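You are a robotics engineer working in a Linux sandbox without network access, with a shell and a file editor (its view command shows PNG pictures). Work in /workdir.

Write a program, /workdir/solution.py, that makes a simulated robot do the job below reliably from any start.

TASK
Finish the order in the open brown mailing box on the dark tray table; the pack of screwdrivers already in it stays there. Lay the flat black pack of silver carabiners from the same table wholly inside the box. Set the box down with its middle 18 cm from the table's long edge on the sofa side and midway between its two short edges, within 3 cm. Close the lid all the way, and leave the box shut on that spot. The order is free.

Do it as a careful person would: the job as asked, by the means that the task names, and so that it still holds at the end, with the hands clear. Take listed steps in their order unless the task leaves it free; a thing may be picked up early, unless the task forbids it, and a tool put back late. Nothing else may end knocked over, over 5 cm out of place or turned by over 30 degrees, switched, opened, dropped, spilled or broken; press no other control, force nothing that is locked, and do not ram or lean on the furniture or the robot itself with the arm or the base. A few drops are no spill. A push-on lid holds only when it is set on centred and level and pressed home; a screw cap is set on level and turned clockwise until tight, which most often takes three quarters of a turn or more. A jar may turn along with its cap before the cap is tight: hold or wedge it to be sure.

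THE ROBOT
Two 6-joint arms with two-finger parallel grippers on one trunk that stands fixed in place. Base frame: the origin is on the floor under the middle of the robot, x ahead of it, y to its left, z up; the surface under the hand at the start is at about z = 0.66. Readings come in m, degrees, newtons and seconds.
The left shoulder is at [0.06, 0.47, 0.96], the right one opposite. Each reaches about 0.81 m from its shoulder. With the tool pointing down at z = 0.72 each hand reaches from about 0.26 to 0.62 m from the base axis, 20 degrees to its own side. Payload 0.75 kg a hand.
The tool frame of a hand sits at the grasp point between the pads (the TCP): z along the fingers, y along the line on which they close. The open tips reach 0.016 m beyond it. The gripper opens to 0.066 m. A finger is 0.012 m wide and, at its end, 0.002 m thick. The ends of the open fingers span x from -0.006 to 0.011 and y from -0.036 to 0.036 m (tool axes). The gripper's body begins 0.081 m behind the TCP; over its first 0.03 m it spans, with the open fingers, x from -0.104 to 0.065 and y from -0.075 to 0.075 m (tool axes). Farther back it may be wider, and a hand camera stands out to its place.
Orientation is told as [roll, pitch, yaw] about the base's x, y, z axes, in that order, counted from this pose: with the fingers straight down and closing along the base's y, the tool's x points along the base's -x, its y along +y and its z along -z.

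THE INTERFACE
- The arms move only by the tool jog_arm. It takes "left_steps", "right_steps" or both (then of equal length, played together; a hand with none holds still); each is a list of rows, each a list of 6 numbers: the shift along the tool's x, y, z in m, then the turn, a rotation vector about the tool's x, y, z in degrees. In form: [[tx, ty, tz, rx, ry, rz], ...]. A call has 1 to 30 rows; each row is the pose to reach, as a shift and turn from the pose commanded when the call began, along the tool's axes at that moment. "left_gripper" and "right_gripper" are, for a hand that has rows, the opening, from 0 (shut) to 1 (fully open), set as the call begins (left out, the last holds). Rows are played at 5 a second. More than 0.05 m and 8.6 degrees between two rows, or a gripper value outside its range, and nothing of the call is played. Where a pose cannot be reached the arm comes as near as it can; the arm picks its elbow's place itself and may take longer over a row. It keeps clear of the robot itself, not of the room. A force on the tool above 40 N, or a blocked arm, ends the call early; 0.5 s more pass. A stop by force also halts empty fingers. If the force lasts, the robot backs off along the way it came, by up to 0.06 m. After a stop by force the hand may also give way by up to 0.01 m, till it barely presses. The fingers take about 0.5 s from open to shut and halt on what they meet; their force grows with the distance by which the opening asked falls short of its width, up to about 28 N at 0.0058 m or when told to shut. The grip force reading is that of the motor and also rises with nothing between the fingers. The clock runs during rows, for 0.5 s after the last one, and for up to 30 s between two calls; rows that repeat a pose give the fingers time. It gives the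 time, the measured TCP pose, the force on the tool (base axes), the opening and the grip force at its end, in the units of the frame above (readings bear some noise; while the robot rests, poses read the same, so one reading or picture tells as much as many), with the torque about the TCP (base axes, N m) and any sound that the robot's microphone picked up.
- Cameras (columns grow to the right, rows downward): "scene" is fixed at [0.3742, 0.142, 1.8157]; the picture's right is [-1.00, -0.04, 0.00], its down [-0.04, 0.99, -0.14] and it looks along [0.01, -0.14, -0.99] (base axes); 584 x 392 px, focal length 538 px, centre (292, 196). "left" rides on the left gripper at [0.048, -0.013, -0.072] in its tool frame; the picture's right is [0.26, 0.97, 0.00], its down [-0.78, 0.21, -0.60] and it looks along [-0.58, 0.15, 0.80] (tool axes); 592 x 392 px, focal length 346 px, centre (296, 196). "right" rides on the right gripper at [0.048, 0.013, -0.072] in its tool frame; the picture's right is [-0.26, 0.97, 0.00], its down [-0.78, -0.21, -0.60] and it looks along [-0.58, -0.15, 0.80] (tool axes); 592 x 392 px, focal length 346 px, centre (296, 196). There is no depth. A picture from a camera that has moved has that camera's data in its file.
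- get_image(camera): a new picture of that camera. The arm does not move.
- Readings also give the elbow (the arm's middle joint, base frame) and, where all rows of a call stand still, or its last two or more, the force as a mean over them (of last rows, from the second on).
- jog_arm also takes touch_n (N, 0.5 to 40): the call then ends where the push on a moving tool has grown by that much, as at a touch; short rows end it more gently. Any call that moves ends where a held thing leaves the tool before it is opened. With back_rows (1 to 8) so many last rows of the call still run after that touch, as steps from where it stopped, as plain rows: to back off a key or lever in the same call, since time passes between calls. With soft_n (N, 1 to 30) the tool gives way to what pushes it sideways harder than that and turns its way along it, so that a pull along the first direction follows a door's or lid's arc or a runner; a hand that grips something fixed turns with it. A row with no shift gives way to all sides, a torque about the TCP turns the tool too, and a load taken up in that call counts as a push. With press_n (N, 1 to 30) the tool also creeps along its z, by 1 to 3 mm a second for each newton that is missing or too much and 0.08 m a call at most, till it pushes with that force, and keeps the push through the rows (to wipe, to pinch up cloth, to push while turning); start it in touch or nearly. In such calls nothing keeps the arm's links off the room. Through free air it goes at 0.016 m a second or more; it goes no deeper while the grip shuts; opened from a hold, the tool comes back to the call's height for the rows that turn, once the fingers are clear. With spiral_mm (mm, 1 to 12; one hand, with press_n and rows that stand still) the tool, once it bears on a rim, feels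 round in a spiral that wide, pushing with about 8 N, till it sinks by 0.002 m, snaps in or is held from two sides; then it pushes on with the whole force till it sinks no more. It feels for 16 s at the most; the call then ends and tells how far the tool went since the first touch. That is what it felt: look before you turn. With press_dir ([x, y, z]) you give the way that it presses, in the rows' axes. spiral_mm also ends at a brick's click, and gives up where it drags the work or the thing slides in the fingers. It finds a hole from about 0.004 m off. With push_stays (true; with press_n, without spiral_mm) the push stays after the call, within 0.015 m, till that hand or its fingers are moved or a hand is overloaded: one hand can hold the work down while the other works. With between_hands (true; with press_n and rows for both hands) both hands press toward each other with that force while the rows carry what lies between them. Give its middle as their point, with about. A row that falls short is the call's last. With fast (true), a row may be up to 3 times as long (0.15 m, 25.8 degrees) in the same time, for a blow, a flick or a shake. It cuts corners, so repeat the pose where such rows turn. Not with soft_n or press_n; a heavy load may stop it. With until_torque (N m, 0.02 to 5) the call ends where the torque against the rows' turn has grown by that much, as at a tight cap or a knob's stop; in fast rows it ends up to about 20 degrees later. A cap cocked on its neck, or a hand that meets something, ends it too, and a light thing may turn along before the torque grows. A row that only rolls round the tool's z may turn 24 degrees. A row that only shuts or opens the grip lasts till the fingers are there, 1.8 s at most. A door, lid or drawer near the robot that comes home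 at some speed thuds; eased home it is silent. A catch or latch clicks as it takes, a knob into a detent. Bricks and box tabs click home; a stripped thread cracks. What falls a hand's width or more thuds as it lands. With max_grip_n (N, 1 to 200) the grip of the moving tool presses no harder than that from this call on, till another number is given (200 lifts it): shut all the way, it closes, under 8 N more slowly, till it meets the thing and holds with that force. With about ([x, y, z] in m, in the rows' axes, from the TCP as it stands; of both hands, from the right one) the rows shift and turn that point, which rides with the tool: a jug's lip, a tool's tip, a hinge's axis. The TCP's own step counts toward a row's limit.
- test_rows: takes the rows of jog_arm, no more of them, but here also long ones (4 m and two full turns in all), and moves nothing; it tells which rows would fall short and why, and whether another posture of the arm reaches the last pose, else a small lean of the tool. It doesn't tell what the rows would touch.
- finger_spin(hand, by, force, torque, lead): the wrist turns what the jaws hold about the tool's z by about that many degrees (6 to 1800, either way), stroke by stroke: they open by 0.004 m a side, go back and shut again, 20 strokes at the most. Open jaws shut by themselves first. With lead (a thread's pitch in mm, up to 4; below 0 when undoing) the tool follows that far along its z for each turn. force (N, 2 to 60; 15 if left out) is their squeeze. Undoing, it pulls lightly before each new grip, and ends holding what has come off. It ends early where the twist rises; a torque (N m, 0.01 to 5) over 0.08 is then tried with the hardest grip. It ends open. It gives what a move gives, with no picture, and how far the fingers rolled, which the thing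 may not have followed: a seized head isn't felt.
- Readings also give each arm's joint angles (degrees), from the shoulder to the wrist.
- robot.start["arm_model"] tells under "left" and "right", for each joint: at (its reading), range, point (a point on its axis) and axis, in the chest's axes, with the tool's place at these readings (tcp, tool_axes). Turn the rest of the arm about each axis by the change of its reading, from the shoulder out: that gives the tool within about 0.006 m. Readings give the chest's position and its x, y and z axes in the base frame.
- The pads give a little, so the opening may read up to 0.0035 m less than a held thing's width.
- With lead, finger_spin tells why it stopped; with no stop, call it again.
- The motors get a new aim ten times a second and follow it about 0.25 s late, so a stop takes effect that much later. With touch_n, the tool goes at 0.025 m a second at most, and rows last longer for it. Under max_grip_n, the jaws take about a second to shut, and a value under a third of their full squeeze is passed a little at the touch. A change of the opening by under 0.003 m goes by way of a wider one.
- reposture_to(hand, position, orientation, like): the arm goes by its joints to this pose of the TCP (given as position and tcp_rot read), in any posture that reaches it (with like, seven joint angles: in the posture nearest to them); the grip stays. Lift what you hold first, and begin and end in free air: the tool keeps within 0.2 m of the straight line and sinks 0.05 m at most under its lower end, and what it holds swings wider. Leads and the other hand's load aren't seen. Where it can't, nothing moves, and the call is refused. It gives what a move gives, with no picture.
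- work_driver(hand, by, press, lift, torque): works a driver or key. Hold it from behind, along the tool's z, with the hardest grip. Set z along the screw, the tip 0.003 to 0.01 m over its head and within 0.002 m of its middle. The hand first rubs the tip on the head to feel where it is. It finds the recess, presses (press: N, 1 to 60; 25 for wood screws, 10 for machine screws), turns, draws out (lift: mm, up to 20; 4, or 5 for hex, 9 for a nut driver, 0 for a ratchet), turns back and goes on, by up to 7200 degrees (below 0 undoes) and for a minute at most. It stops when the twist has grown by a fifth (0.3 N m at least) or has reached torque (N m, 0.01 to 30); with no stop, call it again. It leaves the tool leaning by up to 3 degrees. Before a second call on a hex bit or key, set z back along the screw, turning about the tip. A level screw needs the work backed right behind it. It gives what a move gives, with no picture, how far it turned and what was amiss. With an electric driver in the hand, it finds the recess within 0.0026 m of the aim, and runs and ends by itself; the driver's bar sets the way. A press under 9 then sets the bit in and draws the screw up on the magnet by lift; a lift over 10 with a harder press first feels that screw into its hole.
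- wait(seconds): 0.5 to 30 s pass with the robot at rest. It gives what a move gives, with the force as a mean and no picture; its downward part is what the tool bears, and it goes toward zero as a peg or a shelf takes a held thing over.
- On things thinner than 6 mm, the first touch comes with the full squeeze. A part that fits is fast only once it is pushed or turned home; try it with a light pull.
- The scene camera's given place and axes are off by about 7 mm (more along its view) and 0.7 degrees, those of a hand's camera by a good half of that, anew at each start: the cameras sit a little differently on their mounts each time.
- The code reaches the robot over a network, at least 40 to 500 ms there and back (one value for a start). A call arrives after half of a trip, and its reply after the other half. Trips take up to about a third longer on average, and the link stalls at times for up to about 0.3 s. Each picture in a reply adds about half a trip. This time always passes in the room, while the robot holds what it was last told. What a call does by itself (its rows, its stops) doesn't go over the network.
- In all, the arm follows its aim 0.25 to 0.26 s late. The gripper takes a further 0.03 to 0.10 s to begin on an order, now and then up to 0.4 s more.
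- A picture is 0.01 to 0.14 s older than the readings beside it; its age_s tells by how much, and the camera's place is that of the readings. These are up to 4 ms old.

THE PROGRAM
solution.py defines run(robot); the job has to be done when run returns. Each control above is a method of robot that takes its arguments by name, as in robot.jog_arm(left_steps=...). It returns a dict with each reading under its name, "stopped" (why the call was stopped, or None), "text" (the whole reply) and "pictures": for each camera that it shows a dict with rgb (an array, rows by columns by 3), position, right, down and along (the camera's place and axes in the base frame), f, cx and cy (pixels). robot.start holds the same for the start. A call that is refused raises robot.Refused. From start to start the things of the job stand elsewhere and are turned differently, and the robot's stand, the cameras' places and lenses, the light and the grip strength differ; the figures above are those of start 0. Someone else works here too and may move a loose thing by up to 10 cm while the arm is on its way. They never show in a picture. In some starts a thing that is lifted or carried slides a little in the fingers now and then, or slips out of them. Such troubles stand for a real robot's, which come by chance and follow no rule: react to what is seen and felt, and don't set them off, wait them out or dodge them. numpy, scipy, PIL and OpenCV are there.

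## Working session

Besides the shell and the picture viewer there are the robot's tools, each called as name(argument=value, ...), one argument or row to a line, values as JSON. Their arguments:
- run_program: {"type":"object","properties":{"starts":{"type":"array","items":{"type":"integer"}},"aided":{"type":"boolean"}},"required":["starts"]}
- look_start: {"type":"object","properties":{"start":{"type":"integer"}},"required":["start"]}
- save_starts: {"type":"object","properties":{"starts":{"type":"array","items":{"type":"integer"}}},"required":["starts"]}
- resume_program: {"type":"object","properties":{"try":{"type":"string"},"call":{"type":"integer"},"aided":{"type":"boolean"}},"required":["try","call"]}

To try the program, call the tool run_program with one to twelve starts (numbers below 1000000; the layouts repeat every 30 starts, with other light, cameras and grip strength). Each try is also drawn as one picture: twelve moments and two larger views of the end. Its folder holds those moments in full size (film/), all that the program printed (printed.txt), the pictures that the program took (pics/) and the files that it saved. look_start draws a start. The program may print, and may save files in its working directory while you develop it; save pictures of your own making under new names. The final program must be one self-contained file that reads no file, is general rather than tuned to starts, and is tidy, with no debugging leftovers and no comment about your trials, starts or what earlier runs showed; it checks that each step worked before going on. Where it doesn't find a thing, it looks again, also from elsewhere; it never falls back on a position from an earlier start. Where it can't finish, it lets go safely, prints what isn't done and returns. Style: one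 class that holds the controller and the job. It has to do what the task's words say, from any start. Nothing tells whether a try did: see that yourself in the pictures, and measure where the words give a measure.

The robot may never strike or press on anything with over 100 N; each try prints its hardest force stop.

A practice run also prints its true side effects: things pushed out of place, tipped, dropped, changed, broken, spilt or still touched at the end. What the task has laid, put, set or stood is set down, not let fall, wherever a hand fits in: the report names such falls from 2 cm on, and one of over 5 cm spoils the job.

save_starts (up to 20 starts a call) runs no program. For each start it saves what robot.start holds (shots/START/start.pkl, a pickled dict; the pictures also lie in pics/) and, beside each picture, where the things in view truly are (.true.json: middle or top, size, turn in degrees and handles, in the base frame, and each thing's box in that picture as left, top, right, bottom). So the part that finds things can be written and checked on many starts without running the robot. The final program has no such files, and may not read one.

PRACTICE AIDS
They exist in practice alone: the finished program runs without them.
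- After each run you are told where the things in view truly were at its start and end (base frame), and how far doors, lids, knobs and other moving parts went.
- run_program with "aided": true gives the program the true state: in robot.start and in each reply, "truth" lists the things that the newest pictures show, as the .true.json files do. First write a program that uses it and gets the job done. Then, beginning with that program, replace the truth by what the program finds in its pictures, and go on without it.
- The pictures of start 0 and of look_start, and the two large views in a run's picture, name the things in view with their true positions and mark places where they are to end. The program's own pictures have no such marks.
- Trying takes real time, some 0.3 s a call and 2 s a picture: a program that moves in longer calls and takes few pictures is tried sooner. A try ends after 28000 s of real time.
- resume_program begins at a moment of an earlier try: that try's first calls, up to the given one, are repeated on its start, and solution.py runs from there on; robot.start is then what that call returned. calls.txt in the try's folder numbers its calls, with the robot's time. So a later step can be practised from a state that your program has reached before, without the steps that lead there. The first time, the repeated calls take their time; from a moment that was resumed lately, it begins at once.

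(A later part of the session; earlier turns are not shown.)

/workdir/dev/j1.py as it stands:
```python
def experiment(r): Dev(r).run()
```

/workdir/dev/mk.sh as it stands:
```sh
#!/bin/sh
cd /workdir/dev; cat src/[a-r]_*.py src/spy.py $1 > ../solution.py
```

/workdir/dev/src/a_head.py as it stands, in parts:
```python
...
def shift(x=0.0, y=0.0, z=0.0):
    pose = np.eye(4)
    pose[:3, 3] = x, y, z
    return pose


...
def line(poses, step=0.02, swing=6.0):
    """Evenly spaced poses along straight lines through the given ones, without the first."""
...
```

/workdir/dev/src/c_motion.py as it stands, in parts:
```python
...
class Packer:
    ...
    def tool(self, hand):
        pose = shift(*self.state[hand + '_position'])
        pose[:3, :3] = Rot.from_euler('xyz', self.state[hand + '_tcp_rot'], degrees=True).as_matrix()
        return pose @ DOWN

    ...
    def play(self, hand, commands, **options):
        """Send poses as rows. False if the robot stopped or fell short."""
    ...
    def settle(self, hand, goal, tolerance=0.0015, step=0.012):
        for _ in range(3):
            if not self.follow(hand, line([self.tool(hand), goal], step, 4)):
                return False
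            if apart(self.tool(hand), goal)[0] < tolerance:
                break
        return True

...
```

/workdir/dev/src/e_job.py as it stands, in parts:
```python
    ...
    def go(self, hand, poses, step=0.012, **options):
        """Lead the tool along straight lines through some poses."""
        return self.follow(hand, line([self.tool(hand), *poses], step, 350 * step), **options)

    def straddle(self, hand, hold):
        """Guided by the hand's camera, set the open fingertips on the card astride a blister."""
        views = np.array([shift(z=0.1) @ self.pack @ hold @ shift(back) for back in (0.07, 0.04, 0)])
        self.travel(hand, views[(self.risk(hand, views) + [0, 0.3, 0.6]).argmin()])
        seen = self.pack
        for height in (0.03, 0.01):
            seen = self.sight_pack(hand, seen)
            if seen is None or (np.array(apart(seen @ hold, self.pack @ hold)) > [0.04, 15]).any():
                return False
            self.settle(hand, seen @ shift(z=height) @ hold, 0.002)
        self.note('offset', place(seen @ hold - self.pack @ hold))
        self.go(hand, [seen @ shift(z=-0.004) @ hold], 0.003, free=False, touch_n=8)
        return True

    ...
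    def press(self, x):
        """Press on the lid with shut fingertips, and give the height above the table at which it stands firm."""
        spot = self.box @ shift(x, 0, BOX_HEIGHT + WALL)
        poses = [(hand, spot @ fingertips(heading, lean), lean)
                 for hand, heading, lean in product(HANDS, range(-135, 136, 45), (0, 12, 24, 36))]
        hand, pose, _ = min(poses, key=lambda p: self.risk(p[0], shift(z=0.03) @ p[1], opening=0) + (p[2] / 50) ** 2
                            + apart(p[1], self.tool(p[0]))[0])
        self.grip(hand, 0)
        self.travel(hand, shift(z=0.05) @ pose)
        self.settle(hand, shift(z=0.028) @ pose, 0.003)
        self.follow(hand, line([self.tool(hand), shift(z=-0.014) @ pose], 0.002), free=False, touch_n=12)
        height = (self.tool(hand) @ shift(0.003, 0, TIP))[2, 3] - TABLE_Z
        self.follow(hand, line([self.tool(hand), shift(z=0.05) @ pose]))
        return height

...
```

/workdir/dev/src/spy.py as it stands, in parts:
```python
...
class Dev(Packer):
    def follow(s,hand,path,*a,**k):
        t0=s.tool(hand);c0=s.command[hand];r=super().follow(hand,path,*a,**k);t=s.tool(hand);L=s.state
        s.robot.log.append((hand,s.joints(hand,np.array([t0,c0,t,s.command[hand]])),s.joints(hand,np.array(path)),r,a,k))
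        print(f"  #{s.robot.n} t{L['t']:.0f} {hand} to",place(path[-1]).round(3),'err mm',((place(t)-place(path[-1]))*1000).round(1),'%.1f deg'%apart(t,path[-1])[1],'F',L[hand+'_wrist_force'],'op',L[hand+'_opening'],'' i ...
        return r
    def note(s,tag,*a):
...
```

```bash
cd /workdir/runs; ls 022_start19 022_start1; grep -v '^$' 022_start19/printed.txt | tail -45 | cut -c1-170
```

```text
022_start1:
calls.txt
film
film.png
log.pkl
pics
printed.txt
solution.py

022_start19:
calls.txt
film
film.png
log.pkl
pics
printed.txt
solution.py
* 64 error [-0.0601 -0.0096] 
  #67 t153 left to [0.492 0.056 0.799] err mm [-3.2 -2.7  0.3] 0.9 deg F [-13.2, 16.2, 4.1] op 0.066 
  #68 t155 left to [0.492 0.056 0.739] err mm [ 1.4 -2.1  1.8] 0.9 deg F [-10.6, 11.1, 5.7] op 0.066 
  #69 t159 left to [0.402 0.057 0.739] err mm [2.7 1.9 1. ] 0.7 deg F [14.0, -16.6, -9.3] op 0.066 
  #70 t160 left to [0.416 0.059 0.8  ] err mm [-1.8  2.3 -3.7] 0.9 deg F [-0.3, 0.5, -8.9] op 0.066 
  #71 t167 left to [0.24 0.5  1.1 ] err mm [ 0.4 -0.5  1.7] 0.5 deg F [11.3, 0.5, 6.0] op 0.066 
  repost 168.0 None [0.2393, 0.4997, 1.0997] [0.1, -0.1, 0.2]
* 73 box [0.481 0.061 0.660 y3 t0] 0.846 1.000 ERR [-0. -5.  0.] yaw -1.0
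* 73 error [-0.0061 -0.0153] 
  #75 t174 left to [0.487 0.272 0.784] err mm [-2.7 -0.3 -1. ] 0.3 deg F [-13.0, 5.3, 6.2] op 0.066 
  #76 t176 left to [0.487 0.272 0.724] err mm [0.4 0.2 0.4] 0.4 deg F [-12.5, 4.8, 7.0] op 0.066 
  #77 t178 left to [0.489 0.226 0.724] err mm [-1.3  5.1  0.2] 0.8 deg F [-15.2, 9.7, 6.4] op 0.066 
  #78 t180 left to [0.487 0.243 0.784] err mm [-0.1  1.6 -1.9] 0.3 deg F [8.0, -4.0, -10.0] op 0.066 
  #79 t185 left to [0.24 0.5  1.1 ] err mm [-0.2 -0.1  1. ] 0.5 deg F [10.3, 1.4, 6.6] op 0.066 
  repost 186.0 None [0.2398, 0.4998, 1.1005] [0.0, -0.4, 0.1]
* 81 box [0.480 0.044 0.660 y2 t0] 0.852 1.000 ERR [ 0. -5.  0.] yaw -0.1
* 81 error [-0.0043  0.0024] 
* 81 lid 1.365 left 
  #83 t193 left to [0.633 0.265 0.937] err mm [-0.2 -0.5 -2.6] 0.9 deg F [-25.8, 1.4, 2.5] op 0.0 
  #84 t195 left to [0.636 0.192 0.903] err mm [-1.   0.1 -3.3] 0.7 deg F [-27.0, 5.7, 4.4] op 0.0 
  #85 t201 left to [0.484 0.187 0.888] err mm [ 2.3 -0.2  3.3] 0.4 deg F [15.9, -3.3, -7.3] op 0.0 
  #86 t202 left to [0.484 0.241 0.916] err mm [0.6 0.1 1.5] 0.5 deg F [15.7, -3.3, -8.4] op 0.0 
  #87 t208 left to [0.24 0.5  1.1 ] err mm [-0.  -0.9  0.7] 0.5 deg F [9.7, 2.9, 5.9] op 0.0 
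  repost 209.3 None [0.2398, 0.4995, 1.1004] [0.0, 0.1, 0.1]
* 89 box [0.481 0.042 0.660 y2 t0] 0.703 1.000 ERR [ 1. -7.  0.] yaw 0.4
  #91 t218 left to [0.548 0.048 0.818] err mm [ 0.6 -2.1  2.5] 0.6 deg F [-17.4, 15.2, 3.1] op 0.0 
  #92 t219 left to [0.548 0.048 0.796] err mm [-0.9  0.2 -0.6] 0.4 deg F [3.2, -2.7, 5.0] op 0.0 
  TEXT 93 ["stopped in row 15 (left hand): the force on the tool changed by as much as was asked; the commanded pose now lies on the row's line, as far along as the tool 
  #93 t223 left to [0.548 0.048 0.754] err mm [-0.8  0.2 19.4] 0.2 deg F [0.2, -0.6, 1.3] op 0.0 STOP
  #94 t224 left to [0.548 0.048 0.818] err mm [ 3. -3. 21.] 1.8 deg F [-1.6, 1.7, -9.0] op 0.0 
* 94 press 0.097 
TRUE 95 pressed pack in box [ -0. -60.  32.] y0 t 0 [32. 45.] box [0.48  0.049] 2 lid 4.6
  #97 t229 left to [0.409 0.04  0.818] err mm [ 0.7  3.  -4.2] 0.9 deg F [13.4, -16.3, -6.3] op 0.0 
  #98 t230 left to [0.409 0.04  0.796] err mm [ 3.3 -3.3 11.7] 1.9 deg F [4.7, -4.9, 5.3] op 0.0 
  #99 t231 left to [0.409 0.04  0.796] err mm [ 1.6 -2.   3.1] 0.7 deg F [-14.8, 16.8, 2.5] op 0.0 
  #100 t232 left to [0.409 0.04  0.796] err mm [ 0.6  2.9 -2.4] 1.0 deg F [-15.1, 20.0, 2.1] op 0.0 
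  TEXT 101 ["stopped in row 10 (left hand): the force on the tool changed by as much as was asked; the commanded pose now lies on the row's line, as far along as the tool
  #101 t235 left to [0.409 0.04  0.754] err mm [-0.2  2.1 24.6] 0.9 deg F [9.6, -10.4, -1.2] op 0.0 STOP
  #102 t236 left to [0.409 0.04  0.818] err mm [-1.8 -0.9 -2.9] 0.6 deg F [3.2, -5.0, -8.5] op 0.0 
* 102 press 0.103 
TRUE 103 pressed pack in box [ -0. -60.  32.] y0 t 0 [32. 45.] box [0.48  0.049] 2 lid 4.5
  #104 t243 left to [0.24 0.5  1.1 ] err mm [-3.6  4.2  4.2] 0.9 deg F [11.3, 1.2, 6.6] op 0.0 
  repost 243.5 None [0.2382, 0.4999, 1.1006] [-0.3, -0.2, 0.1]
* 106 box [0.481 0.042 0.660 y2 t0] 0.703 1.000 ERR [ 1. -7.  0.] yaw 0.3
* 106 error [-0.0048  0.0036] 
```

```bash
cd /workdir/runs; grep -v '^$' 022_start1/printed.txt | tail -42 | cut -c1-170; cat ../dev/v.py; cat ../dev/p1.py; cat ../dev/lay.py
```

```text
TRUE 56 off pack in box [-1. 60. 31.] y-179 t 11 [ 9. 68.] box [0.496 0.016] 0 lid 100.0
  #57 t130 right to [ 0.486 -0.068  0.819] err mm [ 0.2 -0.5  6.1] 0.2 deg F [14.4, 12.5, -8.0] op 0.0659 
  #58 t136 right to [ 0.24 -0.5   1.1 ] err mm [-0.1  1.   1.6] 0.6 deg F [8.0, -0.9, 5.3] op 0.0659 
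  repost 136.8 None [0.2398, -0.499, 1.1005] [0.3, -0.2, 0.3]
* 60 box [0.499 0.033 0.660 y-1 t0] 0.558 1.000 ERR [ 3. 17.  0.] yaw -0.6
* 60 pack [0.498 0.094 0.695 y-179 t10] 0.560 1.000 ERR [ 3. 18.  4.] yaw 0.1
* 60 error [-0.0758 -0.014 ] 
  #63 t151 left to [0.453 0.034 0.799] err mm [-0.2  0.2 -2.5] 0.3 deg F [-16.8, 20.0, 3.5] op 0.0659 
  #64 t153 left to [0.453 0.034 0.739] err mm [ 0.1  0.  -2.9] 0.6 deg F [-17.2, 19.9, 6.0] op 0.0659 
  #65 t157 left to [0.348 0.035 0.739] err mm [ 2.8  1.7 -5.6] 0.8 deg F [13.8, -17.5, -8.8] op 0.0659 
  #66 t159 left to [0.362 0.037 0.794] err mm [-5.3  6.  -9.6] 1.6 deg F [-2.0, 1.5, -8.6] op 0.0659 
  #67 t166 left to [0.24 0.5  1.1 ] err mm [-1.   0.4 -0.8] 0.4 deg F [11.6, 0.3, 8.0] op 0.0659 
  repost 166.3 None [0.239, 0.5, 1.099] [-0.3, 0.2, -0.1]
* 69 box [0.426 0.030 0.660 y-4 t0] 0.592 1.000 ERR [ 2. 18.  0.] yaw -0.0
* 69 error [-0.0017 -0.0103] 
* 69 lid 1.066 right 
  #71 t174 right to [ 0.571 -0.196  0.937] err mm [ 0.9 -0.4  2.6] 0.6 deg F [3.7, -0.5, 4.6] op 0.0 
  #72 t176 right to [ 0.576 -0.124  0.903] err mm [ 1.9 -0.6  3.8] 1.0 deg F [-19.3, -8.1, 3.3] op 0.0 
  #73 t181 right to [ 0.424 -0.113  0.888] err mm [-2.4 -1.4 -2.9] 0.6 deg F [14.3, 5.6, -8.8] op 0.0 
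  #74 t183 right to [ 0.419 -0.169  0.911] err mm [-1.4 -2.1 -3.2] 1.1 deg F [12.4, 5.7, -8.2] op 0.0 
  #75 t189 right to [ 0.24 -0.5   1.1 ] err mm [-2.8  1.4 -0.3] 0.1 deg F [8.7, 0.4, 2.9] op 0.0 
  repost 190.1 None [0.238, -0.4994, 1.0986] [0.1, 0.5, 0.0]
* 77 box [0.429 0.034 0.660 y-4 t0] 0.661 1.000 ERR [ 5. 22.  0.] yaw -0.4
  #79 t199 left to [0.497 0.032 0.818] err mm [-0.3  0.1 -1.6] 0.9 deg F [-16.2, 17.4, 2.7] op 0.0 
  #80 t200 left to [0.497 0.032 0.796] err mm [ 0.8 -2.   1.2] 0.6 deg F [3.0, -2.5, 5.6] op 0.0 
  TEXT 81 ["stopped in row 17 (left hand): the force on the tool changed by as much as was asked; the commanded pose now lies on the row's line, as far along as the tool 
  #81 t204 left to [0.497 0.032 0.754] err mm [ 0.4 -1.7 21.2] 0.8 deg F [2.1, -2.0, 0.9] op 0.0 STOP
  #82 t206 left to [0.497 0.032 0.818] err mm [-0.7  1.8  7.8] 0.3 deg F [-1.3, 1.7, -8.7] op 0.0 
* 82 press 0.099 
TRUE 83 pressed pack in box [-2. 60. 31.] y180 t 11 [ 8. 68.] box [0.424 0.012] -4 lid 4.5
  #85 t210 left to [0.358 0.04  0.818] err mm [ 0.5  2.3 -1.9] 0.5 deg F [13.4, -18.5, -6.1] op 0.0 
  #86 t211 left to [0.358 0.04  0.796] err mm [ 2.3 -3.3 14.4] 1.8 deg F [3.2, -3.7, 5.3] op 0.0 
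  #87 t212 left to [0.358 0.04  0.796] err mm [ 0.2  0.4 -0.4] 0.3 deg F [-12.5, 17.5, 2.6] op 0.0 
  TEXT 88 ["stopped in row 17 (left hand): the force on the tool changed by as much as was asked; the commanded pose now lies on the row's line, as far along as the tool 
  #88 t216 left to [0.358 0.04  0.754] err mm [ 0.5  0.6 14.5] 0.4 deg F [-0.9, -0.2, 1.3] op 0.0 STOP
  #89 t217 left to [0.358 0.04  0.818] err mm [ 0.2 -0.9  0.8] 0.3 deg F [-0.5, 2.8, -8.7] op 0.0 
* 89 press 0.092 
TRUE 90 pressed pack in box [-2. 60. 31.] y180 t 11 [ 8. 68.] box [0.424 0.012] -4 lid -0.0
  #91 t224 left to [0.24 0.5  1.1 ] err mm [ 0.8  1.5 -1.1] 1.5 deg F [11.0, 0.6, 6.9] op 0.0 
  repost 224.8 None [0.2394, 0.5001, 1.0986] [-0.3, 0.0, -0.2]
* 93 box [0.429 0.032 0.660 y-4 t0] 0.710 1.000 ERR [ 5. 20.  0.] yaw -0.2
* 93 error [-0.0047 -0.012 ] 
from off import *
# v.py cols scale run:n,n,n ...
T=[]
for a in sys.argv[3:]:
    run,ns=a.split(':');ns=[int(x) for x in ns.split(',')]
    for m,b,p in runpics(glob.glob('../runs/'+run.replace('_','_start'))[0],only=ns):
        it=[({'box':box_marks}.get(t,pack_marks),x[0]) for t,x in m.get('fits',[])]
        im=draw(p,it);cv2.putText(im,f"{run} {m['n']} {m['tag']}",(4,14),0,.45,(0,255,255));T.append(im)
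sheet(T,int(sys.argv[1]),sc=float(sys.argv[2]))
from off import *
def desc(T): return '%.0f/%.0f'%(yaw(T@DOWN),tilt(T@DOWN))
for s in range(30):
    d,t=load(s);b=Packer(types.SimpleNamespace(start=d));b.table,b.box,b.pack=[tpose(t,n) for n in('tray table','mailing box','carabiner pack')]
    o=[];b.note=lambda t,*a:o.append('drag %.1f %s x%.0f %s %d/%d'%(a[0],a[1][0],a[2][0,3]*1000,desc(a[2]),a[3],a[4]))
    h,E=b.plan_pick();o.append(h+' %.0f'%yaw(inv(b.table)@E))
    try:
      for i in range(3):
        r=b.route(E);m=on_table(apply(inv(b.table)@r,PACK_WEIGHT)).min();o.append('m%.0f'%(m*1000))
        p=b.plan_drag(r);b.pack=p[3][-1]
        if len(p[3])==len(r):break
    except Exception as e:o.append(str(e))
    o.append('pick %.1f'%max(b.risk(h,b.pack@edge_hold(h,*a)) for a in((.13,.1,48,-5),(.14,.005,68),(.06,0,68))))
    c,mv=b.plan_laying(h);o.append('lay %.1f %s'%(c,np.round(mv,2)))
    if c>12:
        g=HANDS[h=='right'];c,mv=b.plan_laying(g);o.append('other %.1f %s'%(c,np.round(mv,2)))
    for ax in(0,1):
        if mv[ax]:k=b.plan_shove(ax,mv[ax]);o.append('sh %.1f'%k[0]);b.box=b.box@shift(*np.eye(2)[ax]*mv[ax])
    if 'other' in ' '.join(o):M=b.meeting(h,g);o.append('meet %s %.0f %.1f'%(place(M),yaw(M),b.risk(g,M@turn(z=180)@edge_hold(g,.145))))
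    if len(sys.argv)<2 or str(s) in sys.argv:print(s,' | '.join(o))
from off import *
for s in range(30):
    d,t=load(s);tab,box,pack=[tpose(t,n) for n in('tray table','mailing box','carabiner pack')]
    link=place(pack@shift(.041,-.037));c=apply(pack,corners(PACK_HALF));cb=apply(inv(box),c)
    pass
    print(s,'tab',place(tab)[:2],round(yaw(tab)),'box',place(box)[:2],round(yaw(box)),'pack',place(pack)[:2],round(yaw(pack)),'link',link[:2],'xmin %.3f'%c[:,0].min(),'gap to box %.3f'%(-BOX_HALF[0]-cb[:,0].max()),[k for k in t if k not in('carabiner pack','mailing box','tray table','mailing box lid','screwdriver pack')])
```

```bash
cd /workdir/runs; grep -h TEXT 022_start1/printed.txt | cut -c1-700; grep -h -i 'sound\|heard\|click\|thud' */printed.txt | sed 's/^ *TEXT [0-9]* //' | cut -c1-200 | sort | uniq -c | sort -rn | head -20; cat ../dev/off.py; cd ../dev; python3 lay.py | cut -c1-130
```

```text
  TEXT 27 ["stopped in row 2 (right hand): the force on the tool changed by as much as was asked; the commanded pose now lies on the row's line, as far along as the tool got"]
  TEXT 81 ["stopped in row 17 (left hand): the force on the tool changed by as much as was asked; the commanded pose now lies on the row's line, as far along as the tool got"]
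  TEXT 88 ["stopped in row 17 (left hand): the force on the tool changed by as much as was asked; the commanded pose now lies on the row's line, as far along as the tool got"]
      1 ['heard: thud, thud, thud, thud']
import glob,types,time,sys
from common import load,loadpic,Image,pickle,json
for f in sorted(glob.glob('/workdir/dev/src/[a-r]_*.py')):
    globals().setdefault('_s',[]).append(open(f).read())
exec(''.join(_s))
np.set_printoptions(precision=3,suppress=True,linewidth=200)
def draw(pic,items,sc=1):
    im=pic['rgb'].copy();im[pic['hidden']]=im[pic['hidden']]//2+np.array([0,0,60],np.uint8)
    im=cv2.resize(im,None,fx=sc,fy=sc,interpolation=cv2.INTER_CUBIC)
    for marks,T in items:
        for u in project(pic,apply(T,marks(apply(inv(T),pic['position'])[0],0)[0])): 
            x,y=((u+.5)*sc-.5).round().astype(int)
            if 0<=x<im.shape[1] and 0<=y<im.shape[0]: im[y,x]=(0,255,0)
    return im
def sheet(T,cols,out='/tmp/m.png',sc=1):
    h,w=max(t.shape[0] for t in T),max(t.shape[1] for t in T);W=np.zeros((h*((len(T)+cols-1)//cols),w*cols,3),np.uint8)
    for i,t in enumerate(T):W[i//cols*h:i//cols*h+t.shape[0],i%cols*w:i%cols*w+t.shape[1]]=t
    Image.fromarray(cv2.resize(W,None,fx=sc,fy=sc,interpolation=cv2.INTER_AREA)).save(out)
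def tpose(t,name):
    t=t[name]
    if name=='mailing box':return shift(*t['centre'][:2],.66)@turn(z=t['yaw']+90)
    if name=='tray table':return shift(*t['top'])@turn(z=t['yaw']+90)
    return shift(*t['centre'][:2],t['centre'][2]-.007)@turn(z=t['yaw'])
def diff(a,b): return np.r_[(place(a)-place(b))*1000,(yaw(a)-yaw(b)+180)%360-180].round(1)
_d0=load(0)[0]
def runpics(run,cal=False,only=None):
    """yields (meta, packer, picture) for every picture of a run"""
    _,P=pickle.load(open(run+'/log.pkl','rb'));F=[f for f in sorted(glob.glob(run+'/pics/*.png')) if '/000_' not in f]
    s=int(run.split('start')[-1]);b=Packer(types.SimpleNamespace(start=_d0))
    if cal and 'mount' not in P[-1]:
        for h in HANDS:
            c=loadpic(run+f'/pics/000_{h}.png');c={k:c[k] for k in('position','right','down','along','f','cx','cy','rgb')}
            c0=_d0['pictures'][h];c.update({k:np.array(c0[k]) for k in('position','right','down','along')})
            b.mount[h],sc=b.calibrate(h,c)
    for m,f in zip(P,F):
        if only is not None and not (only(m) if callable(only) else m["n"] in only):continue
        b.state=m['state'];m['file']=f;m['layout']=load(s%30)[1];m['start']=s
        if 'mount' in m:b.mount=m['mount']
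        c=loadpic(f);c={k:c[k] for k in('position','right','down','along','f','cx','cy','rgb')}
        yield m,b,b.annotate(m['cam'],c)
0 tab [0.407 0.   ] 0 box [0.51  0.017] 0 pack [ 0.283 -0.104] -92 link [ 0.245 -0.144] xmin 0.171 gap to box 0.022 []
1 tab [0.407 0.   ] 0 box [0.496 0.016] 0 pack [ 0.299 -0.149] -177 link [ 0.256 -0.114] xmin 0.212 gap to box 0.018 []
2 tab [0.407 0.05 ] 0 box [0.477 0.056] 0 pack [ 0.265 -0.057] 4 link [ 0.308 -0.091] xmin 0.177 gap to box 0.031 []
3 tab [0.407 0.05 ] 0 box [0.53 0.03] 0 pack [ 0.295 -0.072] -14 link [ 0.326 -0.118] xmin 0.190 gap to box 0.037 []
4 tab [0.407 0.   ] 0 box [ 0.493 -0.004] 0 pack [0.285 0.056] -12 link [0.317 0.011] xmin 0.183 gap to box 0.014 []
5 tab [ 0.457 -0.05 ] 0 box [ 0.568 -0.054] 0 pack [ 0.344 -0.142] 14 link [ 0.393 -0.168] xmin 0.239 gap to box 0.026 []
6 tab [0.407 0.   ] 0 box [0.474 0.019] 0 pack [0.268 0.012] 172 link [0.233 0.054] xmin 0.173 gap to box 0.018 []
7 tab [ 0.407 -0.05 ] 0 box [ 0.514 -0.033] 0 pack [ 0.288 -0.07 ] 167 link [ 0.256 -0.025] xmin 0.184 gap to box 0.030 []
8 tab [ 0.407 -0.05 ] 0 box [ 0.543 -0.044] 0 pack [ 0.288 -0.027] -16 link [ 0.317 -0.074] xmin 0.180 gap to box 0.054 []
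9 tab [ 0.457 -0.05 ] 0 box [ 0.528 -0.042] 0 pack [ 0.313 -0.047] -179 link [ 0.271 -0.011] xmin 0.230 gap to box 0.040 []
10 tab [0.407 0.05 ] 0 box [0.506 0.035] 0 pack [ 0.301 -0.056] -9 link [ 0.336 -0.099] xmin 0.204 gap to box 0.015 []
11 tab [0.252 0.323] 45 box [0.325 0.407] 45 pack [0.276 0.165] -132 link [0.221 0.159] xmin 0.140 gap to box 0.027 ['tape measure
12 tab [0.457 0.15 ] 0 box [0.58  0.158] 0 pack [0.342 0.03 ] -174 link [0.297 0.063] xmin 0.250 gap to box 0.053 []
13 tab [ 0.407 -0.05 ] 0 box [ 0.547 -0.032] 0 pack [ 0.286 -0.18 ] 7 link [ 0.331 -0.212] xmin 0.192 gap to box 0.075 []
14 tab [ 0.407 -0.05 ] 0 box [ 0.484 -0.066] 0 pack [ 0.285 -0.047] -176 link [ 0.242 -0.013] xmin 0.197 gap to box 0.018 []
15 tab [0.407 0.   ] 0 box [0.488 0.005] 0 pack [ 0.296 -0.099] -176 link [ 0.253 -0.065] xmin 0.208 gap to box 0.011 []
16 tab [0.407 0.05 ] 0 box [0.529 0.06 ] 0 pack [ 0.307 -0.108] -3 link [ 0.346 -0.147] xmin 0.220 gap to box 0.043 []
17 tab [0.407 0.05 ] 0 box [0.505 0.037] 0 pack [ 0.314 -0.015] -179 link [0.272 0.021] xmin 0.231 gap to box 0.016 []
18 tab [0.457 0.05 ] 0 box [0.577 0.065] 0 pack [ 0.334 -0.003] -162 link [0.284 0.02 ] xmin 0.223 gap to box 0.040 []
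19 tab [0.457 0.05 ] 0 box [0.536 0.06 ] 0 pack [ 0.34 -0.03] 0 link [ 0.381 -0.067] xmin 0.259 gap to box 0.022 []
20 tab [ 0.407 -0.05 ] 0 box [ 0.507 -0.061] 0 pack [ 0.28  -0.091] 168 link [ 0.248 -0.046] xmin 0.178 gap to box 0.033 []
21 tab [0.407 0.   ] 0 box [ 0.497 -0.004] 0 pack [ 0.281 -0.119] 168 link [ 0.249 -0.074] xmin 0.179 gap to box 0.022 []
22 tab [ 0.407 -0.05 ] 0 box [ 0.536 -0.038] 0 pack [ 0.303 -0.116] -106 link [ 0.256 -0.145] xmin 0.175 gap to box 0.013 []
23 tab [0.407 0.   ] 0 box [0.498 0.012] 0 pack [ 0.264 -0.093] 179 link [ 0.224 -0.055] xmin 0.181 gap to box 0.059 []
24 tab [0.407 0.   ] 0 box [ 0.538 -0.02 ] 0 pack [ 0.284 -0.096] 86 link [ 0.324 -0.058] xmin 0.169 gap to box 0.047 []
25 tab [0.407 0.   ] 0 box [0.496 0.017] 0 pack [ 0.273 -0.117] 10 link [ 0.32  -0.146] xmin 0.174 gap to box 0.032 []
26 tab [0.407 0.   ] 0 box [ 0.503 -0.015] 0 pack [ 0.3   -0.056] -3 link [ 0.339 -0.095] xmin 0.213 gap to box 0.024 []
27 tab [ 0.457 -0.05 ] 0 box [ 0.529 -0.033] 0 pack [ 0.34 -0.13] 0 link [ 0.381 -0.167] xmin 0.259 gap to box 0.015 []
28 tab [0.407 0.05 ] 0 box [0.543 0.039] 0 pack [ 0.291 -0.02 ] -14 link [ 0.322 -0.066] xmin 0.186 gap to box 0.054 []
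29 tab [ 0.407 -0.05 ] 0 box [ 0.541 -0.045] 0 pack [ 0.294 -0.043] 137 link [0.289 0.012] xmin 0.160 gap to box 0.021 []
```

View /workdir/runs/022_start19/film.png

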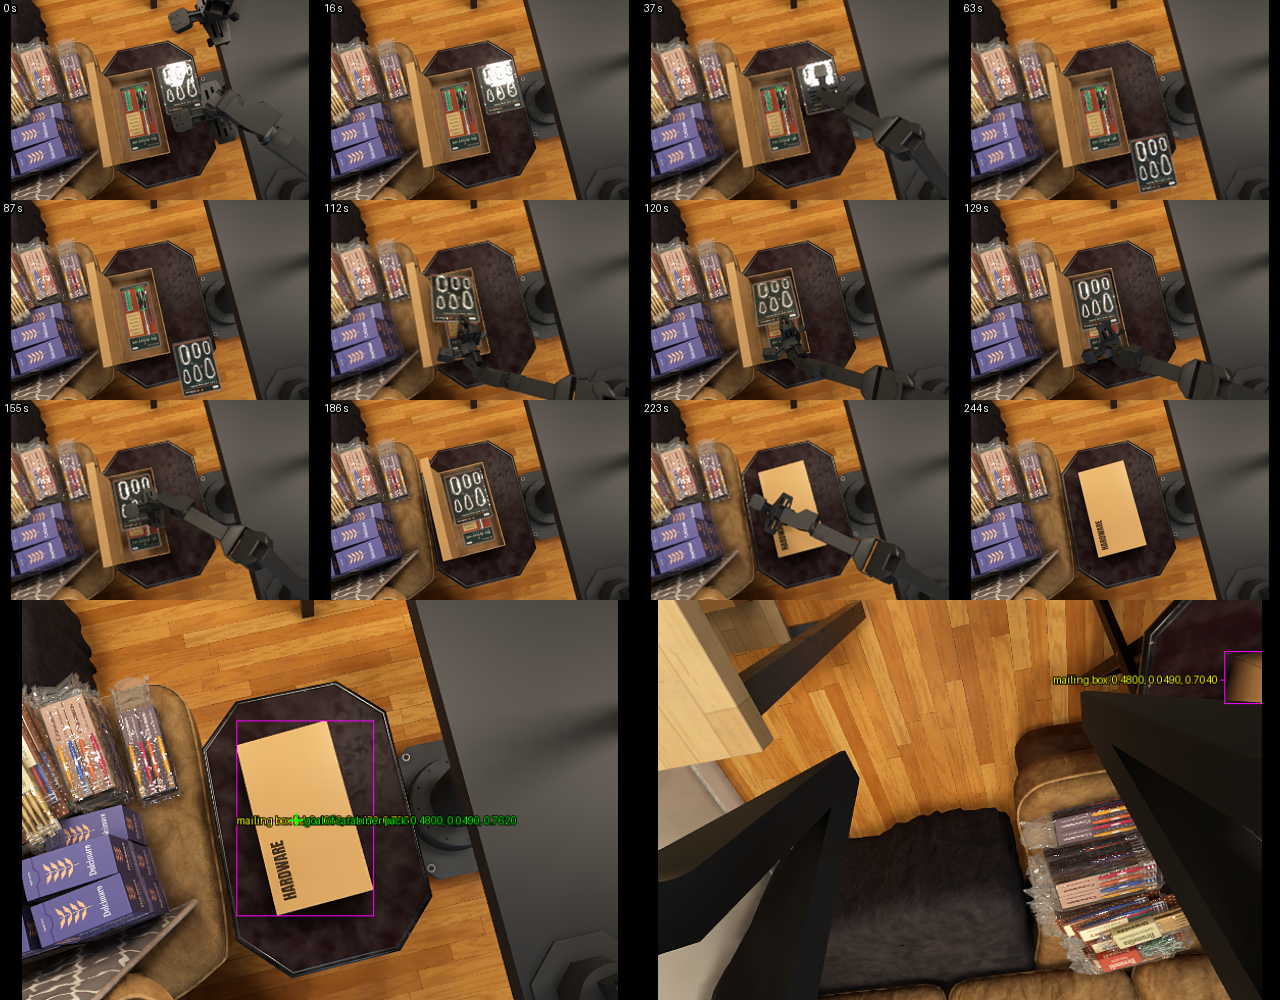

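```bash
cd /workdir/dev; python3 - <<'E'
import re
p='src/e_job.py';s=open(p).read()
s=s.replace("""        self.settle(hand, shift(z=0.028) @ pose, 0.003)
        self.follow(hand, line([self.tool(hand), shift(z=-0.014) @ pose], 0.002), free=False, touch_n=12)
        height""","""        self.go(hand, [shift(z=0.02) @ pose], free=False)
        self.play(hand, [self.command[hand]] * 20, press_n=10, press_dir=(-self.command[hand][2, :3]).tolist())
        self.note('pressed', self.state['text'])
        self.command[hand] = self.tool(hand)
        height""")
s=s.replace("0.003, free=False, touch_n=8)","0.003, free=False, touch_n=25)")
open(p,'w').write(s)
E
./mk.sh j1.py
```

```text
(no output)
```

run_program(
  starts=[0,2,3,4,5,6,7,8,9,10,12,13],
  aided=true,
)

```text
start 0: the program ran to its end; ended at 230 s after 95 calls; force stops 0; side effects: none; picture: runs/023_start0/film.png
truly, at the start (base frame, m): carabiner pack middle [0.283, -0.104, 0.667], turned -92.0 degrees; mailing box middle [0.51, 0.017, 0.704], turned -90.0 degrees; tray table top [0.407, 0.0, 0.66], turned -90.0 degrees; mailing box lid middle [0.62, 0.017, 0.855], turned to 100.0 degrees (shut 0.0, open 100.0); screwdriver pack middle [0.508, 0.017, 0.678], turned 0.0 degrees
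truly, at the end (base frame, m): mailing box middle [0.427, -0.008, 0.704], turned -86.0 degrees; mailing box lid middle [0.413, -0.008, 0.748], turned to -0.0 degrees (shut 0.0, open 100.0)
truly, parts that move: mailing box lid turns from 0 (shut) to 100 (open) degrees: 100 at the start, -0 to 100 on the way, -0 at the end

start 2: the program ran to its end; ended at 210 s after 80 calls; force stops 0; side effects: none; picture: runs/023_start2/film.png
truly, at the start (base frame, m): carabiner pack middle [0.265, -0.057, 0.667], turned 4.0 degrees; mailing box middle [0.477, 0.056, 0.704], turned -90.0 degrees; tray table top [0.407, 0.05, 0.66], turned -90.0 degrees; mailing box lid middle [0.587, 0.056, 0.855], turned to 100.0 degrees (shut 0.0, open 100.0); screwdriver pack middle [0.475, 0.056, 0.678], turned 0.0 degrees
truly, at the end (base frame, m): carabiner pack middle [0.423, -0.005, 0.699], turned 0.0 degrees; mailing box middle [0.423, 0.055, 0.704], turned -90.0 degrees; mailing box lid middle [0.409, 0.055, 0.748], turned to -0.0 degrees (shut 0.0, open 100.0)
truly, parts that move: mailing box lid turns from 0 (shut) to 100 (open) degrees: 100 at the start, -0 to 100 on the way, -0 at the end

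start 3: the program ran to its end; ended at 239 s after 92 calls; force stops 0; side effects: none; picture: runs/023_start3/film.png
truly, at the start (base frame, m): carabiner pack middle [0.295, -0.072, 0.667], turned -14.0 degrees; mailing box middle [0.53, 0.03, 0.704], turned -90.0 degrees; tray table top [0.407, 0.05, 0.66], turned -90.0 degrees; mailing box lid middle [0.64, 0.03, 0.855], turned to 100.0 degrees (shut 0.0, open 100.0); screwdriver pack middle [0.528, 0.03, 0.678], turned 0.0 degrees
truly, at the end (base frame, m): carabiner pack middle [0.431, -0.018, 0.699], turned -2.0 degrees; mailing box middle [0.433, 0.042, 0.704], turned -92.0 degrees; mailing box lid middle [0.418, 0.043, 0.748], turned to -0.0 degrees (shut 0.0, open 100.0)
truly, parts that move: mailing box lid turns from 0 (shut) to 100 (open) degrees: 100 at the start, -0 to 100 on the way, -0 at the end

start 4: the program ran to its end; ended at 205 s after 88 calls; force stops 0; side effects: none; picture: runs/023_start4/film.png
truly, at the start (base frame, m): carabiner pack middle [0.285, 0.056, 0.667], turned -12.0 degrees; mailing box middle [0.493, -0.004, 0.704], turned -90.0 degrees; tray table top [0.407, 0.0, 0.66], turned -90.0 degrees; mailing box lid middle [0.603, -0.004, 0.855], turned to 100.0 degrees (shut 0.0, open 100.0); screwdriver pack middle [0.491, -0.004, 0.678], turned 0.0 degrees
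truly, at the end (base frame, m): carabiner pack middle [0.435, -0.064, 0.699], turned -1.0 degrees; mailing box middle [0.437, -0.005, 0.704], turned -91.0 degrees; tray table top [0.407, 0.0, 0.66], turned -90.0 degrees; mailing box lid middle [0.422, -0.005, 0.748], turned to -0.0 degrees (shut 0.0, open 100.0)
truly, parts that move: mailing box lid turns from 0 (shut) to 100 (open) degrees: 100 at the start, -0 to 100 on the way, -0 at the end

start 5: the program ran to its end; ended at 322 s after 123 calls; force stops 0; side effects: none; picture: runs/023_start5/film.png
truly, at the start (base frame, m): carabiner pack middle [0.344, -0.142, 0.667], turned 14.0 degrees; mailing box middle [0.568, -0.054, 0.704], turned -90.0 degrees; tray table top [0.457, -0.05, 0.66], turned -90.0 degrees; mailing box lid middle [0.678, -0.054, 0.855], turned to 100.0 degrees (shut 0.0, open 100.0)
truly, at the end (base frame, m): carabiner pack middle [0.491, -0.114, 0.699], turned 4.0 degrees; mailing box middle [0.487, -0.058, 0.704], turned -87.0 degrees; tray table top [0.457, -0.05, 0.66], turned -90.0 degrees; mailing box lid middle [0.472, -0.059, 0.748], turned to -0.0 degrees (shut 0.0, open 100.0)
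truly, parts that move: mailing box lid turns from 0 (shut) to 100 (open) degrees: 100 at the start, -0 to 100 on the way, -0 at the end

start 6: the program ran to its end; ended at 243 s after 94 calls; force stops 0; side effects: none; picture: runs/023_start6/film.png
truly, at the start (base frame, m): carabiner pack middle [0.268, 0.012, 0.667], turned 172.0 degrees; mailing box middle [0.474, 0.019, 0.704], turned -90.0 degrees; tray table top [0.407, 0.0, 0.66], turned -90.0 degrees; mailing box lid middle [0.584, 0.019, 0.855], turned to 100.0 degrees (shut 0.0, open 100.0); screwdriver pack middle [0.472, 0.019, 0.678], turned 0.0 degrees
truly, at the end (base frame, m): mailing box middle [0.437, -0.007, 0.704], turned -94.0 degrees; mailing box lid middle [0.422, -0.006, 0.748], turned to -0.0 degrees (shut 0.0, open 100.0)
truly, parts that move: mailing box lid turns from 0 (shut) to 100 (open) degrees: 100 at the start, -0 to 100 on the way, -0 at the end

start 7: the program ran to its end; ended at 289 s after 120 calls; force stops 0; side effects: none; picture: runs/023_start7/film.png
truly, at the start (base frame, m): carabiner pack middle [0.288, -0.07, 0.667], turned 167.0 degrees; mailing box middle [0.514, -0.033, 0.704], turned -90.0 degrees; tray table top [0.407, -0.05, 0.66], turned -90.0 degrees; mailing box lid middle [0.624, -0.033, 0.855], turned to 100.0 degrees (shut 0.0, open 100.0)
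truly, at the end (base frame, m): mailing box middle [0.439, -0.051, 0.704], turned -90.0 degrees; mailing box lid middle [0.424, -0.051, 0.748], turned to -0.0 degrees (shut 0.0, open 100.0)
truly, parts that move: mailing box lid turns from 0 (shut) to 100 (open) degrees: 100 at the start, -0 to 100 on the way, -0 at the end

start 8: the program ran to its end; ended at 238 s after 93 calls; force stops 0; side effects: none; picture: runs/023_start8/film.png
truly, at the start (base frame, m): carabiner pack middle [0.288, -0.027, 0.667], turned -16.0 degrees; mailing box middle [0.543, -0.044, 0.704], turned -90.0 degrees; tray table top [0.407, -0.05, 0.66], turned -90.0 degrees; mailing box lid middle [0.653, -0.044, 0.855], turned to 100.0 degrees (shut 0.0, open 100.0); screwdriver pack middle [0.541, -0.044, 0.678], turned 0.0 degrees
truly, at the end (base frame, m): carabiner pack middle [0.424, -0.104, 0.699], turned -2.0 degrees; mailing box middle [0.429, -0.044, 0.704], turned -92.0 degrees; mailing box lid middle [0.414, -0.044, 0.748], turned to -0.0 degrees (shut 0.0, open 100.0)
truly, parts that move: mailing box lid turns from 0 (shut) to 100 (open) degrees: 100 at the start, -0 to 100 on the way, -0 at the end

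start 9: the program ran to its end; ended at 296 s after 111 calls; force stops 1, the hardest at 40 N; side effects: none; picture: runs/023_start9/film.png
truly, at the start (base frame, m): carabiner pack middle [0.313, -0.047, 0.667], turned -179.0 degrees; mailing box middle [0.528, -0.042, 0.704], turned -90.0 degrees; tray table top [0.457, -0.05, 0.66], turned -90.0 degrees; mailing box lid middle [0.638, -0.042, 0.855], turned to 100.0 degrees (shut 0.0, open 100.0); screwdriver pack middle [0.526, -0.042, 0.678], turned 0.0 degrees
truly, at the end (base frame, m): mailing box middle [0.484, -0.057, 0.704], turned -91.0 degrees; mailing box lid middle [0.469, -0.057, 0.748], turned to -0.0 degrees (shut 0.0, open 100.0)
truly, parts that move: mailing box lid turns from 0 (shut) to 100 (open) degrees: 100 at the start, -0 to 100 on the way, -0 at the end

start 10: the program ran to its end; ended at 226 s after 84 calls; force stops 0; side effects: none; picture: runs/023_start10/film.png
truly, at the start (base frame, m): carabiner pack middle [0.301, -0.056, 0.667], turned -9.0 degrees; mailing box middle [0.506, 0.035, 0.704], turned -90.0 degrees; tray table top [0.407, 0.05, 0.66], turned -90.0 degrees; mailing box lid middle [0.616, 0.035, 0.855], turned to 100.0 degrees (shut 0.0, open 100.0); screwdriver pack middle [0.504, 0.035, 0.678], turned 0.0 degrees
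truly, at the end (base frame, m): carabiner pack middle [0.427, -0.019, 0.699], turned 8.0 degrees; mailing box middle [0.415, 0.039, 0.704], turned -82.0 degrees; tray table top [0.407, 0.05, 0.66], turned -90.0 degrees; mailing box lid middle [0.401, 0.037, 0.748], turned to -0.0 degrees (shut 0.0, open 100.0)
truly, parts that move: mailing box lid turns from 0 (shut) to 100 (open) degrees: 100 at the start, -0 to 100 on the way, -0 at the end

start 12: the program ran to its end; ended at 276 s after 101 calls; force stops 0; side effects: none; picture: runs/023_start12/film.png
truly, at the start (base frame, m): carabiner pack middle [0.342, 0.03, 0.667], turned -174.0 degrees; mailing box middle [0.58, 0.158, 0.704], turned -90.0 degrees; tray table top [0.457, 0.15, 0.66], turned -90.0 degrees; mailing box lid middle [0.69, 0.158, 0.855], turned to 100.0 degrees (shut 0.0, open 100.0)
truly, at the end (base frame, m): carabiner pack middle [0.465, 0.115, 0.699], turned 175.0 degrees; mailing box middle [0.476, 0.154, 0.704], turned -96.0 degrees; tray table top [0.457, 0.15, 0.66], turned -90.0 degrees; mailing box lid middle [0.461, 0.156, 0.748], turned to -0.0 degrees (shut 0.0, open 100.0); tape measure card middle [0.15, -0.775, 0.806], turned -90.0 degrees
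truly, parts that move: mailing box lid turns from 0 (shut) to 100 (open) degrees: 100 at the start, -0 to 100 on the way, -0 at the end

start 13: the program ran to its end; ended at 412 s after 160 calls; force stops 0; side effects: none; picture: runs/023_start13/film.png
truly, at the start (base frame, m): carabiner pack middle [0.286, -0.18, 0.667], turned 7.0 degrees; mailing box middle [0.547, -0.032, 0.704], turned -90.0 degrees; tray table top [0.407, -0.05, 0.66], turned -90.0 degrees; mailing box lid middle [0.657, -0.032, 0.855], turned to 100.0 degrees (shut 0.0, open 100.0)
truly, at the end (base frame, m): carabiner pack middle [0.423, -0.096, 0.699], turned 0.0 degrees; mailing box middle [0.427, -0.036, 0.704], turned -89.0 degrees; mailing box lid middle [0.412, -0.036, 0.748], turned to -0.0 degrees (shut 0.0, open 100.0)
truly, parts that move: mailing box lid turns from 0 (shut) to 100 (open) degrees: 100 at the start, -0 to 100 on the way, -0 at the end
```

```bash
cd /workdir/runs; for d in $(ls -d 023_* | sort -t t -k3 -n); do echo "== $d"; grep -h '^TRUE' $d/printed.txt | grep ' off \| open \|pressed' | tail -4 | sed 's/pack in box//' | cut -c6-62 | grep -v '^$' | head -3 | tr '\n' '|'; echo; grep -h '^\* [0-9]* \(press \|offset\|drag\|lay\)' $d/printed.txt | cut -d' ' -f3-9 | sed 's/\(drag [0-9.]* .\).*/\1/' | tr '\n' ';' | cut -c1-330; echo; grep -h TEXT $d/printed.txt | grep -v 'crept\|pushes with' | cut -c1-150; done
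```

```text
== 023_start0
42 open  [-2. 60. 42.] y-178 t 20 [ 5. 94.] box [0.51  0.|46 off  [-2. 58. 31.] y-180 t 11 [ 9. 68.] box [0.51  0.0|85 pressed  [-1. 58. 31.] y179 t 11 [ 8. 68.] box [ 0.427|
drag 1.315 r;offset [ 0.0027  0.0016 -0.0037] ;lay 0.091 right (0, np.float64(0.0)) ;offset [-0.0033 -0.0034 -0.0086] ;press 0.095 ;press 0.091 ;

  TEXT 16 ["stopped in row 6 (right hand): the force on the tool changed by as much as was asked; the commanded pose now lies on the row's line, as fa
  TEXT 89 ['heard: thud']
== 023_start2
41 open  [  0. -66.  49.] y0 t 17 [14. 97.] box [0.477 0.|45 off  [ -1. -60.  32.] y0 t 0 [32. 45.] box [0.477 0.05|71 pressed  [  0. -59.  32.] y0 t 0 [32. 45.] box [0.423 |
drag 3.298 l;offset [ 0.005  -0.0024 -0.0025] ;lay 0.098 left (0, np.float64(0.0)) ;offset [ 0.0091 -0.003  -0.0015] ;press 0.095 ;press 0.092 ;

== 023_start3
41 open  [  0. -64.  48.] y1 t 16 [16. 94.] box [0.53 0.0|45 off  [  0. -60.  32.] y0 t 0 [32. 45.] box [0.53 0.03]|83 pressed  [  1. -60.  32.] y-0 t 0 [32. 45.] box [0.432|
drag 1.410 l;offset [-0.002  -0.0024  0.0005] ;lay 0.053 left (0, np.float64(0.0)) ;offset [ 0.0089  0.0042 -0.0056] ;press 0.098 ;press 0.092 ;

  TEXT 87 ['heard: thud']
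== 023_start4
43 open  [  0. -62.  50.] y1 t 18 [ 15. 100.] box [ 0.493|47 off  [ -1. -59.  32.] y1 t 0 [32. 45.] box [ 0.493 -0.|78 pressed  [ -1. -59.  32.] y0 t 0 [32. 45.] box [ 0.436|
drag 1.113 l;offset [-0.0029  0.0258 -0.0038] ;lay 0.097 left (0, np.float64(0.0)) ;offset [-0.01    0.0154 -0.0006];press 0.095 ;press 0.088 ;

  TEXT 82 ['heard: thud']
== 023_start5
67 open  [  2. -60.  51.] y2 t 17 [17. 99.] box [0.564 0.|71 off  [  1. -56.  32.] y1 t 0 [32. 45.] box [0.564 0.05|114 pressed  [  0. -56.  32.] y1 t 0 [32. 45.] box [ 0.48|
drag 4.117 r;offset [-0.0157  0.0193 -0.0024] ;drag 1.056 l;offset [-0.0122  0.0194 -0.0048] ;lay 1.007 left (0, np.float64(0.14)) ;lay 0.130 left (0, np.float64(0.0)) ;offset [-0.0135  0.0118 -0.0011] ;press 0.097 ;press 0.092 ;

  TEXT 17 ['right hand out of reach, approached as far as the arm can: row 20 (row 20: joint 2 at its end (1 is at the shoulder); short by 0.009 m and
  TEXT 33 ["stopped in row 6 (left hand): the force on the tool changed by as much as was asked; the commanded pose now lies on the row's line, as far
  TEXT 45 ['right hand out of reach, approached as far as the arm can: row 25 (row 25: joint 2 at its end (1 is at the shoulder); short by 0.007 m and
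  TEXT 118 ['heard: thud']
== 023_start6
43 open  [-5. 61. 44.] y-179 t 21 [ 5. 96.] box [0.474 0.|47 off  [-3. 59. 32.] y-180 t 11 [ 9. 68.] box [0.474 0.0|84 pressed  [-3. 59. 32.] y179 t 11 [ 9. 69.] box [ 0.436|
drag 3.824 r;offset [-0.0081  0.0018 -0.0058] ;lay 0.105 right (0, np.float64(0.0)) ;offset [-0.0078 -0.0034 -0.0093] ;press 0.097 ;press 0.090 ;

  TEXT 20 ["stopped in row 4 (right hand): the force on the tool changed by as much as was asked; the commanded pose now lies on the row's line, as fa
  TEXT 88 ['heard: thud']
== 023_start7
61 open  [-2. 61. 42.] y-179 t 20 [ 5. 94.] box [ 0.514 -|65 off  [ 0. 61. 31.] y-180 t 11 [ 8. 68.] box [ 0.514 -0|111 pressed  [ 1. 61. 31.] y180 t 11 [ 8. 68.] box [ 0.43|
drag 1.318 r;offset [-0.0078  0.0006 -0.0019] ;drag 1.180 r;offset [-0.0074  0.0008 -0.0017] ;lay 0.046 right (0, np.float64(0.0)) ;offset [-0.0054  0.0127  0.0019] ;press 0.094 ;press 0.093 ;

  TEXT 19 ["stopped in row 5 (right hand): the force on the tool changed by as much as was asked; the commanded pose now lies on the row's line, as fa
  TEXT 21 ['stopped in row 11 (right hand): the held thing left the tool; the commanded pose is now the measured one']
  TEXT 115 ['heard: thud']
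== 023_start8
49 open  [ -3. -67.  49.] y0 t 18 [14. 99.] box [ 0.543 -|53 off  [ -3. -60.  32.] y0 t 0 [32. 45.] box [ 0.543 -0.|84 pressed  [ -3. -60.  32.] y-0 t 0 [32. 45.] box [ 0.42|
drag 1.111 l;drag 1.111 l;offset [-0.0011 -0.0079 -0.0006] ;lay 0.468 left (0, np.float64(0.0)) ;offset [-0.0035 -0.0139  0.0007] ;press 0.095 ;press 0.092 ;

  TEXT 88 ['heard: thud']
== 023_start9
57 open  [-3. 61. 43.] y-179 t 21 [ 5. 95.] box [ 0.528 -|61 off  [-3. 59. 31.] y-180 t 11 [ 9. 68.] box [ 0.528 -0|92 pressed  [-2. 60. 31.] y180 t 11 [ 9. 68.] box [ 0.486|
drag 1.114 r;offset [-0.0087 -0.0087 -0.0037] ;drag 1.114 r;offset [-0.0088 -0.0089 -0.0039] ;lay 0.045 right (0, np.float64(0.0)) ;offset [0.0102 0.0025 0.0047] ;press 0.097 ;press 0.093 ;

  TEXT 18 ['stopped in row 6 (right hand): the force on the tool passed its limit at 40 N (the readings are from after the stop); the commanded pose i
  TEXT 20 ['stopped in row 11 (right hand): the held thing left the tool; the commanded pose is now the measured one']
  TEXT 34 ["stopped in row 4 (right hand): the force on the tool changed by as much as was asked; the commanded pose now lies on the row's line, as fa
== 023_start10
43 open  [  4. -67.  49.] y-0 t 18 [ 12. 100.] box [0.504|47 off  [  4. -59.  32.] y-0 t 0 [32. 45.] box [0.504 0.0|75 pressed  [  3. -60.  32.] y0 t 0 [32. 45.] box [0.415 |
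drag 1.423 l;offset [-0.0042  0.013  -0.0058] ;lay 0.056 left (0, np.float64(0.0)) ;offset [-0.0075 -0.009   0.0066] ;press 0.092 ;press 0.090 ;

  TEXT 79 ['heard: thud']
== 023_start12
62 open  [ -4. -67.  50.] y-180 t 19 [ 13. 101.] box [0.5|66 off  [ -6. -31.  40.] y179 t 5 [29. 65.] box [0.533 0.|92 pressed  [ -6. -40.  32.] y-179 t 0 [32. 45.] box [0.4|
drag 1.171 r;offset [-0.0048  0.0026 -0.002 ] ;lay 1.618 right (-0.04, np.float64(-0.16)) ;lay 0.031 left (0, np.float64(0.0)) ;offset [-0.0082 -0.0113 -0.012 ] ;press 0.095 ;press 0.092 ;

  TEXT 18 ["stopped in row 4 (right hand): the force on the tool changed by as much as was asked; the commanded pose now lies on the row's line, as fa
  TEXT 96 ['heard: thud']
== 023_start13
75 open  [ -5. -67.  49.] y0 t 17 [14. 97.] box [ 0.547 -|79 off  [ -5. -60.  32.] y0 t 0 [32. 45.] box [ 0.547 -0.|151 pressed  [ -5. -59.  32.] y-1 t 0 [32. 45.] box [ 0.4|
drag 2.818 l;offset [ 0.0114 -0.0076  0.0006] ;drag 2.811 l;offset [ 0.011  -0.0074  0.0009];drag 2.929 l;offset [ 0.012  -0.0063 -0.0005] ;lay 0.305 left (0, np.float64(0.0)) ;offset [ 0.0212 -0.0211  0.0078] ;press 0.096 ;press 0.093 ;

  TEXT 17 ['left hand out of reach, approached as far as the arm can: row 2 (row 2: joint 2 at its end (1 is at the shoulder); short by 0.005 m and 0.
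  TEXT 18 ['left hand out of reach, approached as far as the arm can: row 2 (row 2: joint 2 at its end (1 is at the shoulder); short by 0.005 m and 0.
  TEXT 33 ['left hand out of reach, approached as far as the arm can: row 2 (row 2: joint 2 at its end (1 is at the shoulder); short by 0.006 m and 0.
  TEXT 34 ['left hand out of reach, approached as far as the arm can: row 3 (row 3: joint 2 at its end (1 is at the shoulder); short by 0.005 m and 0.
  TEXT 49 ['left hand out of reach, approached as far as the arm can: row 3 (row 3: joint 2 at its end (1 is at the shoulder); short by 0.005 m and 0.
```

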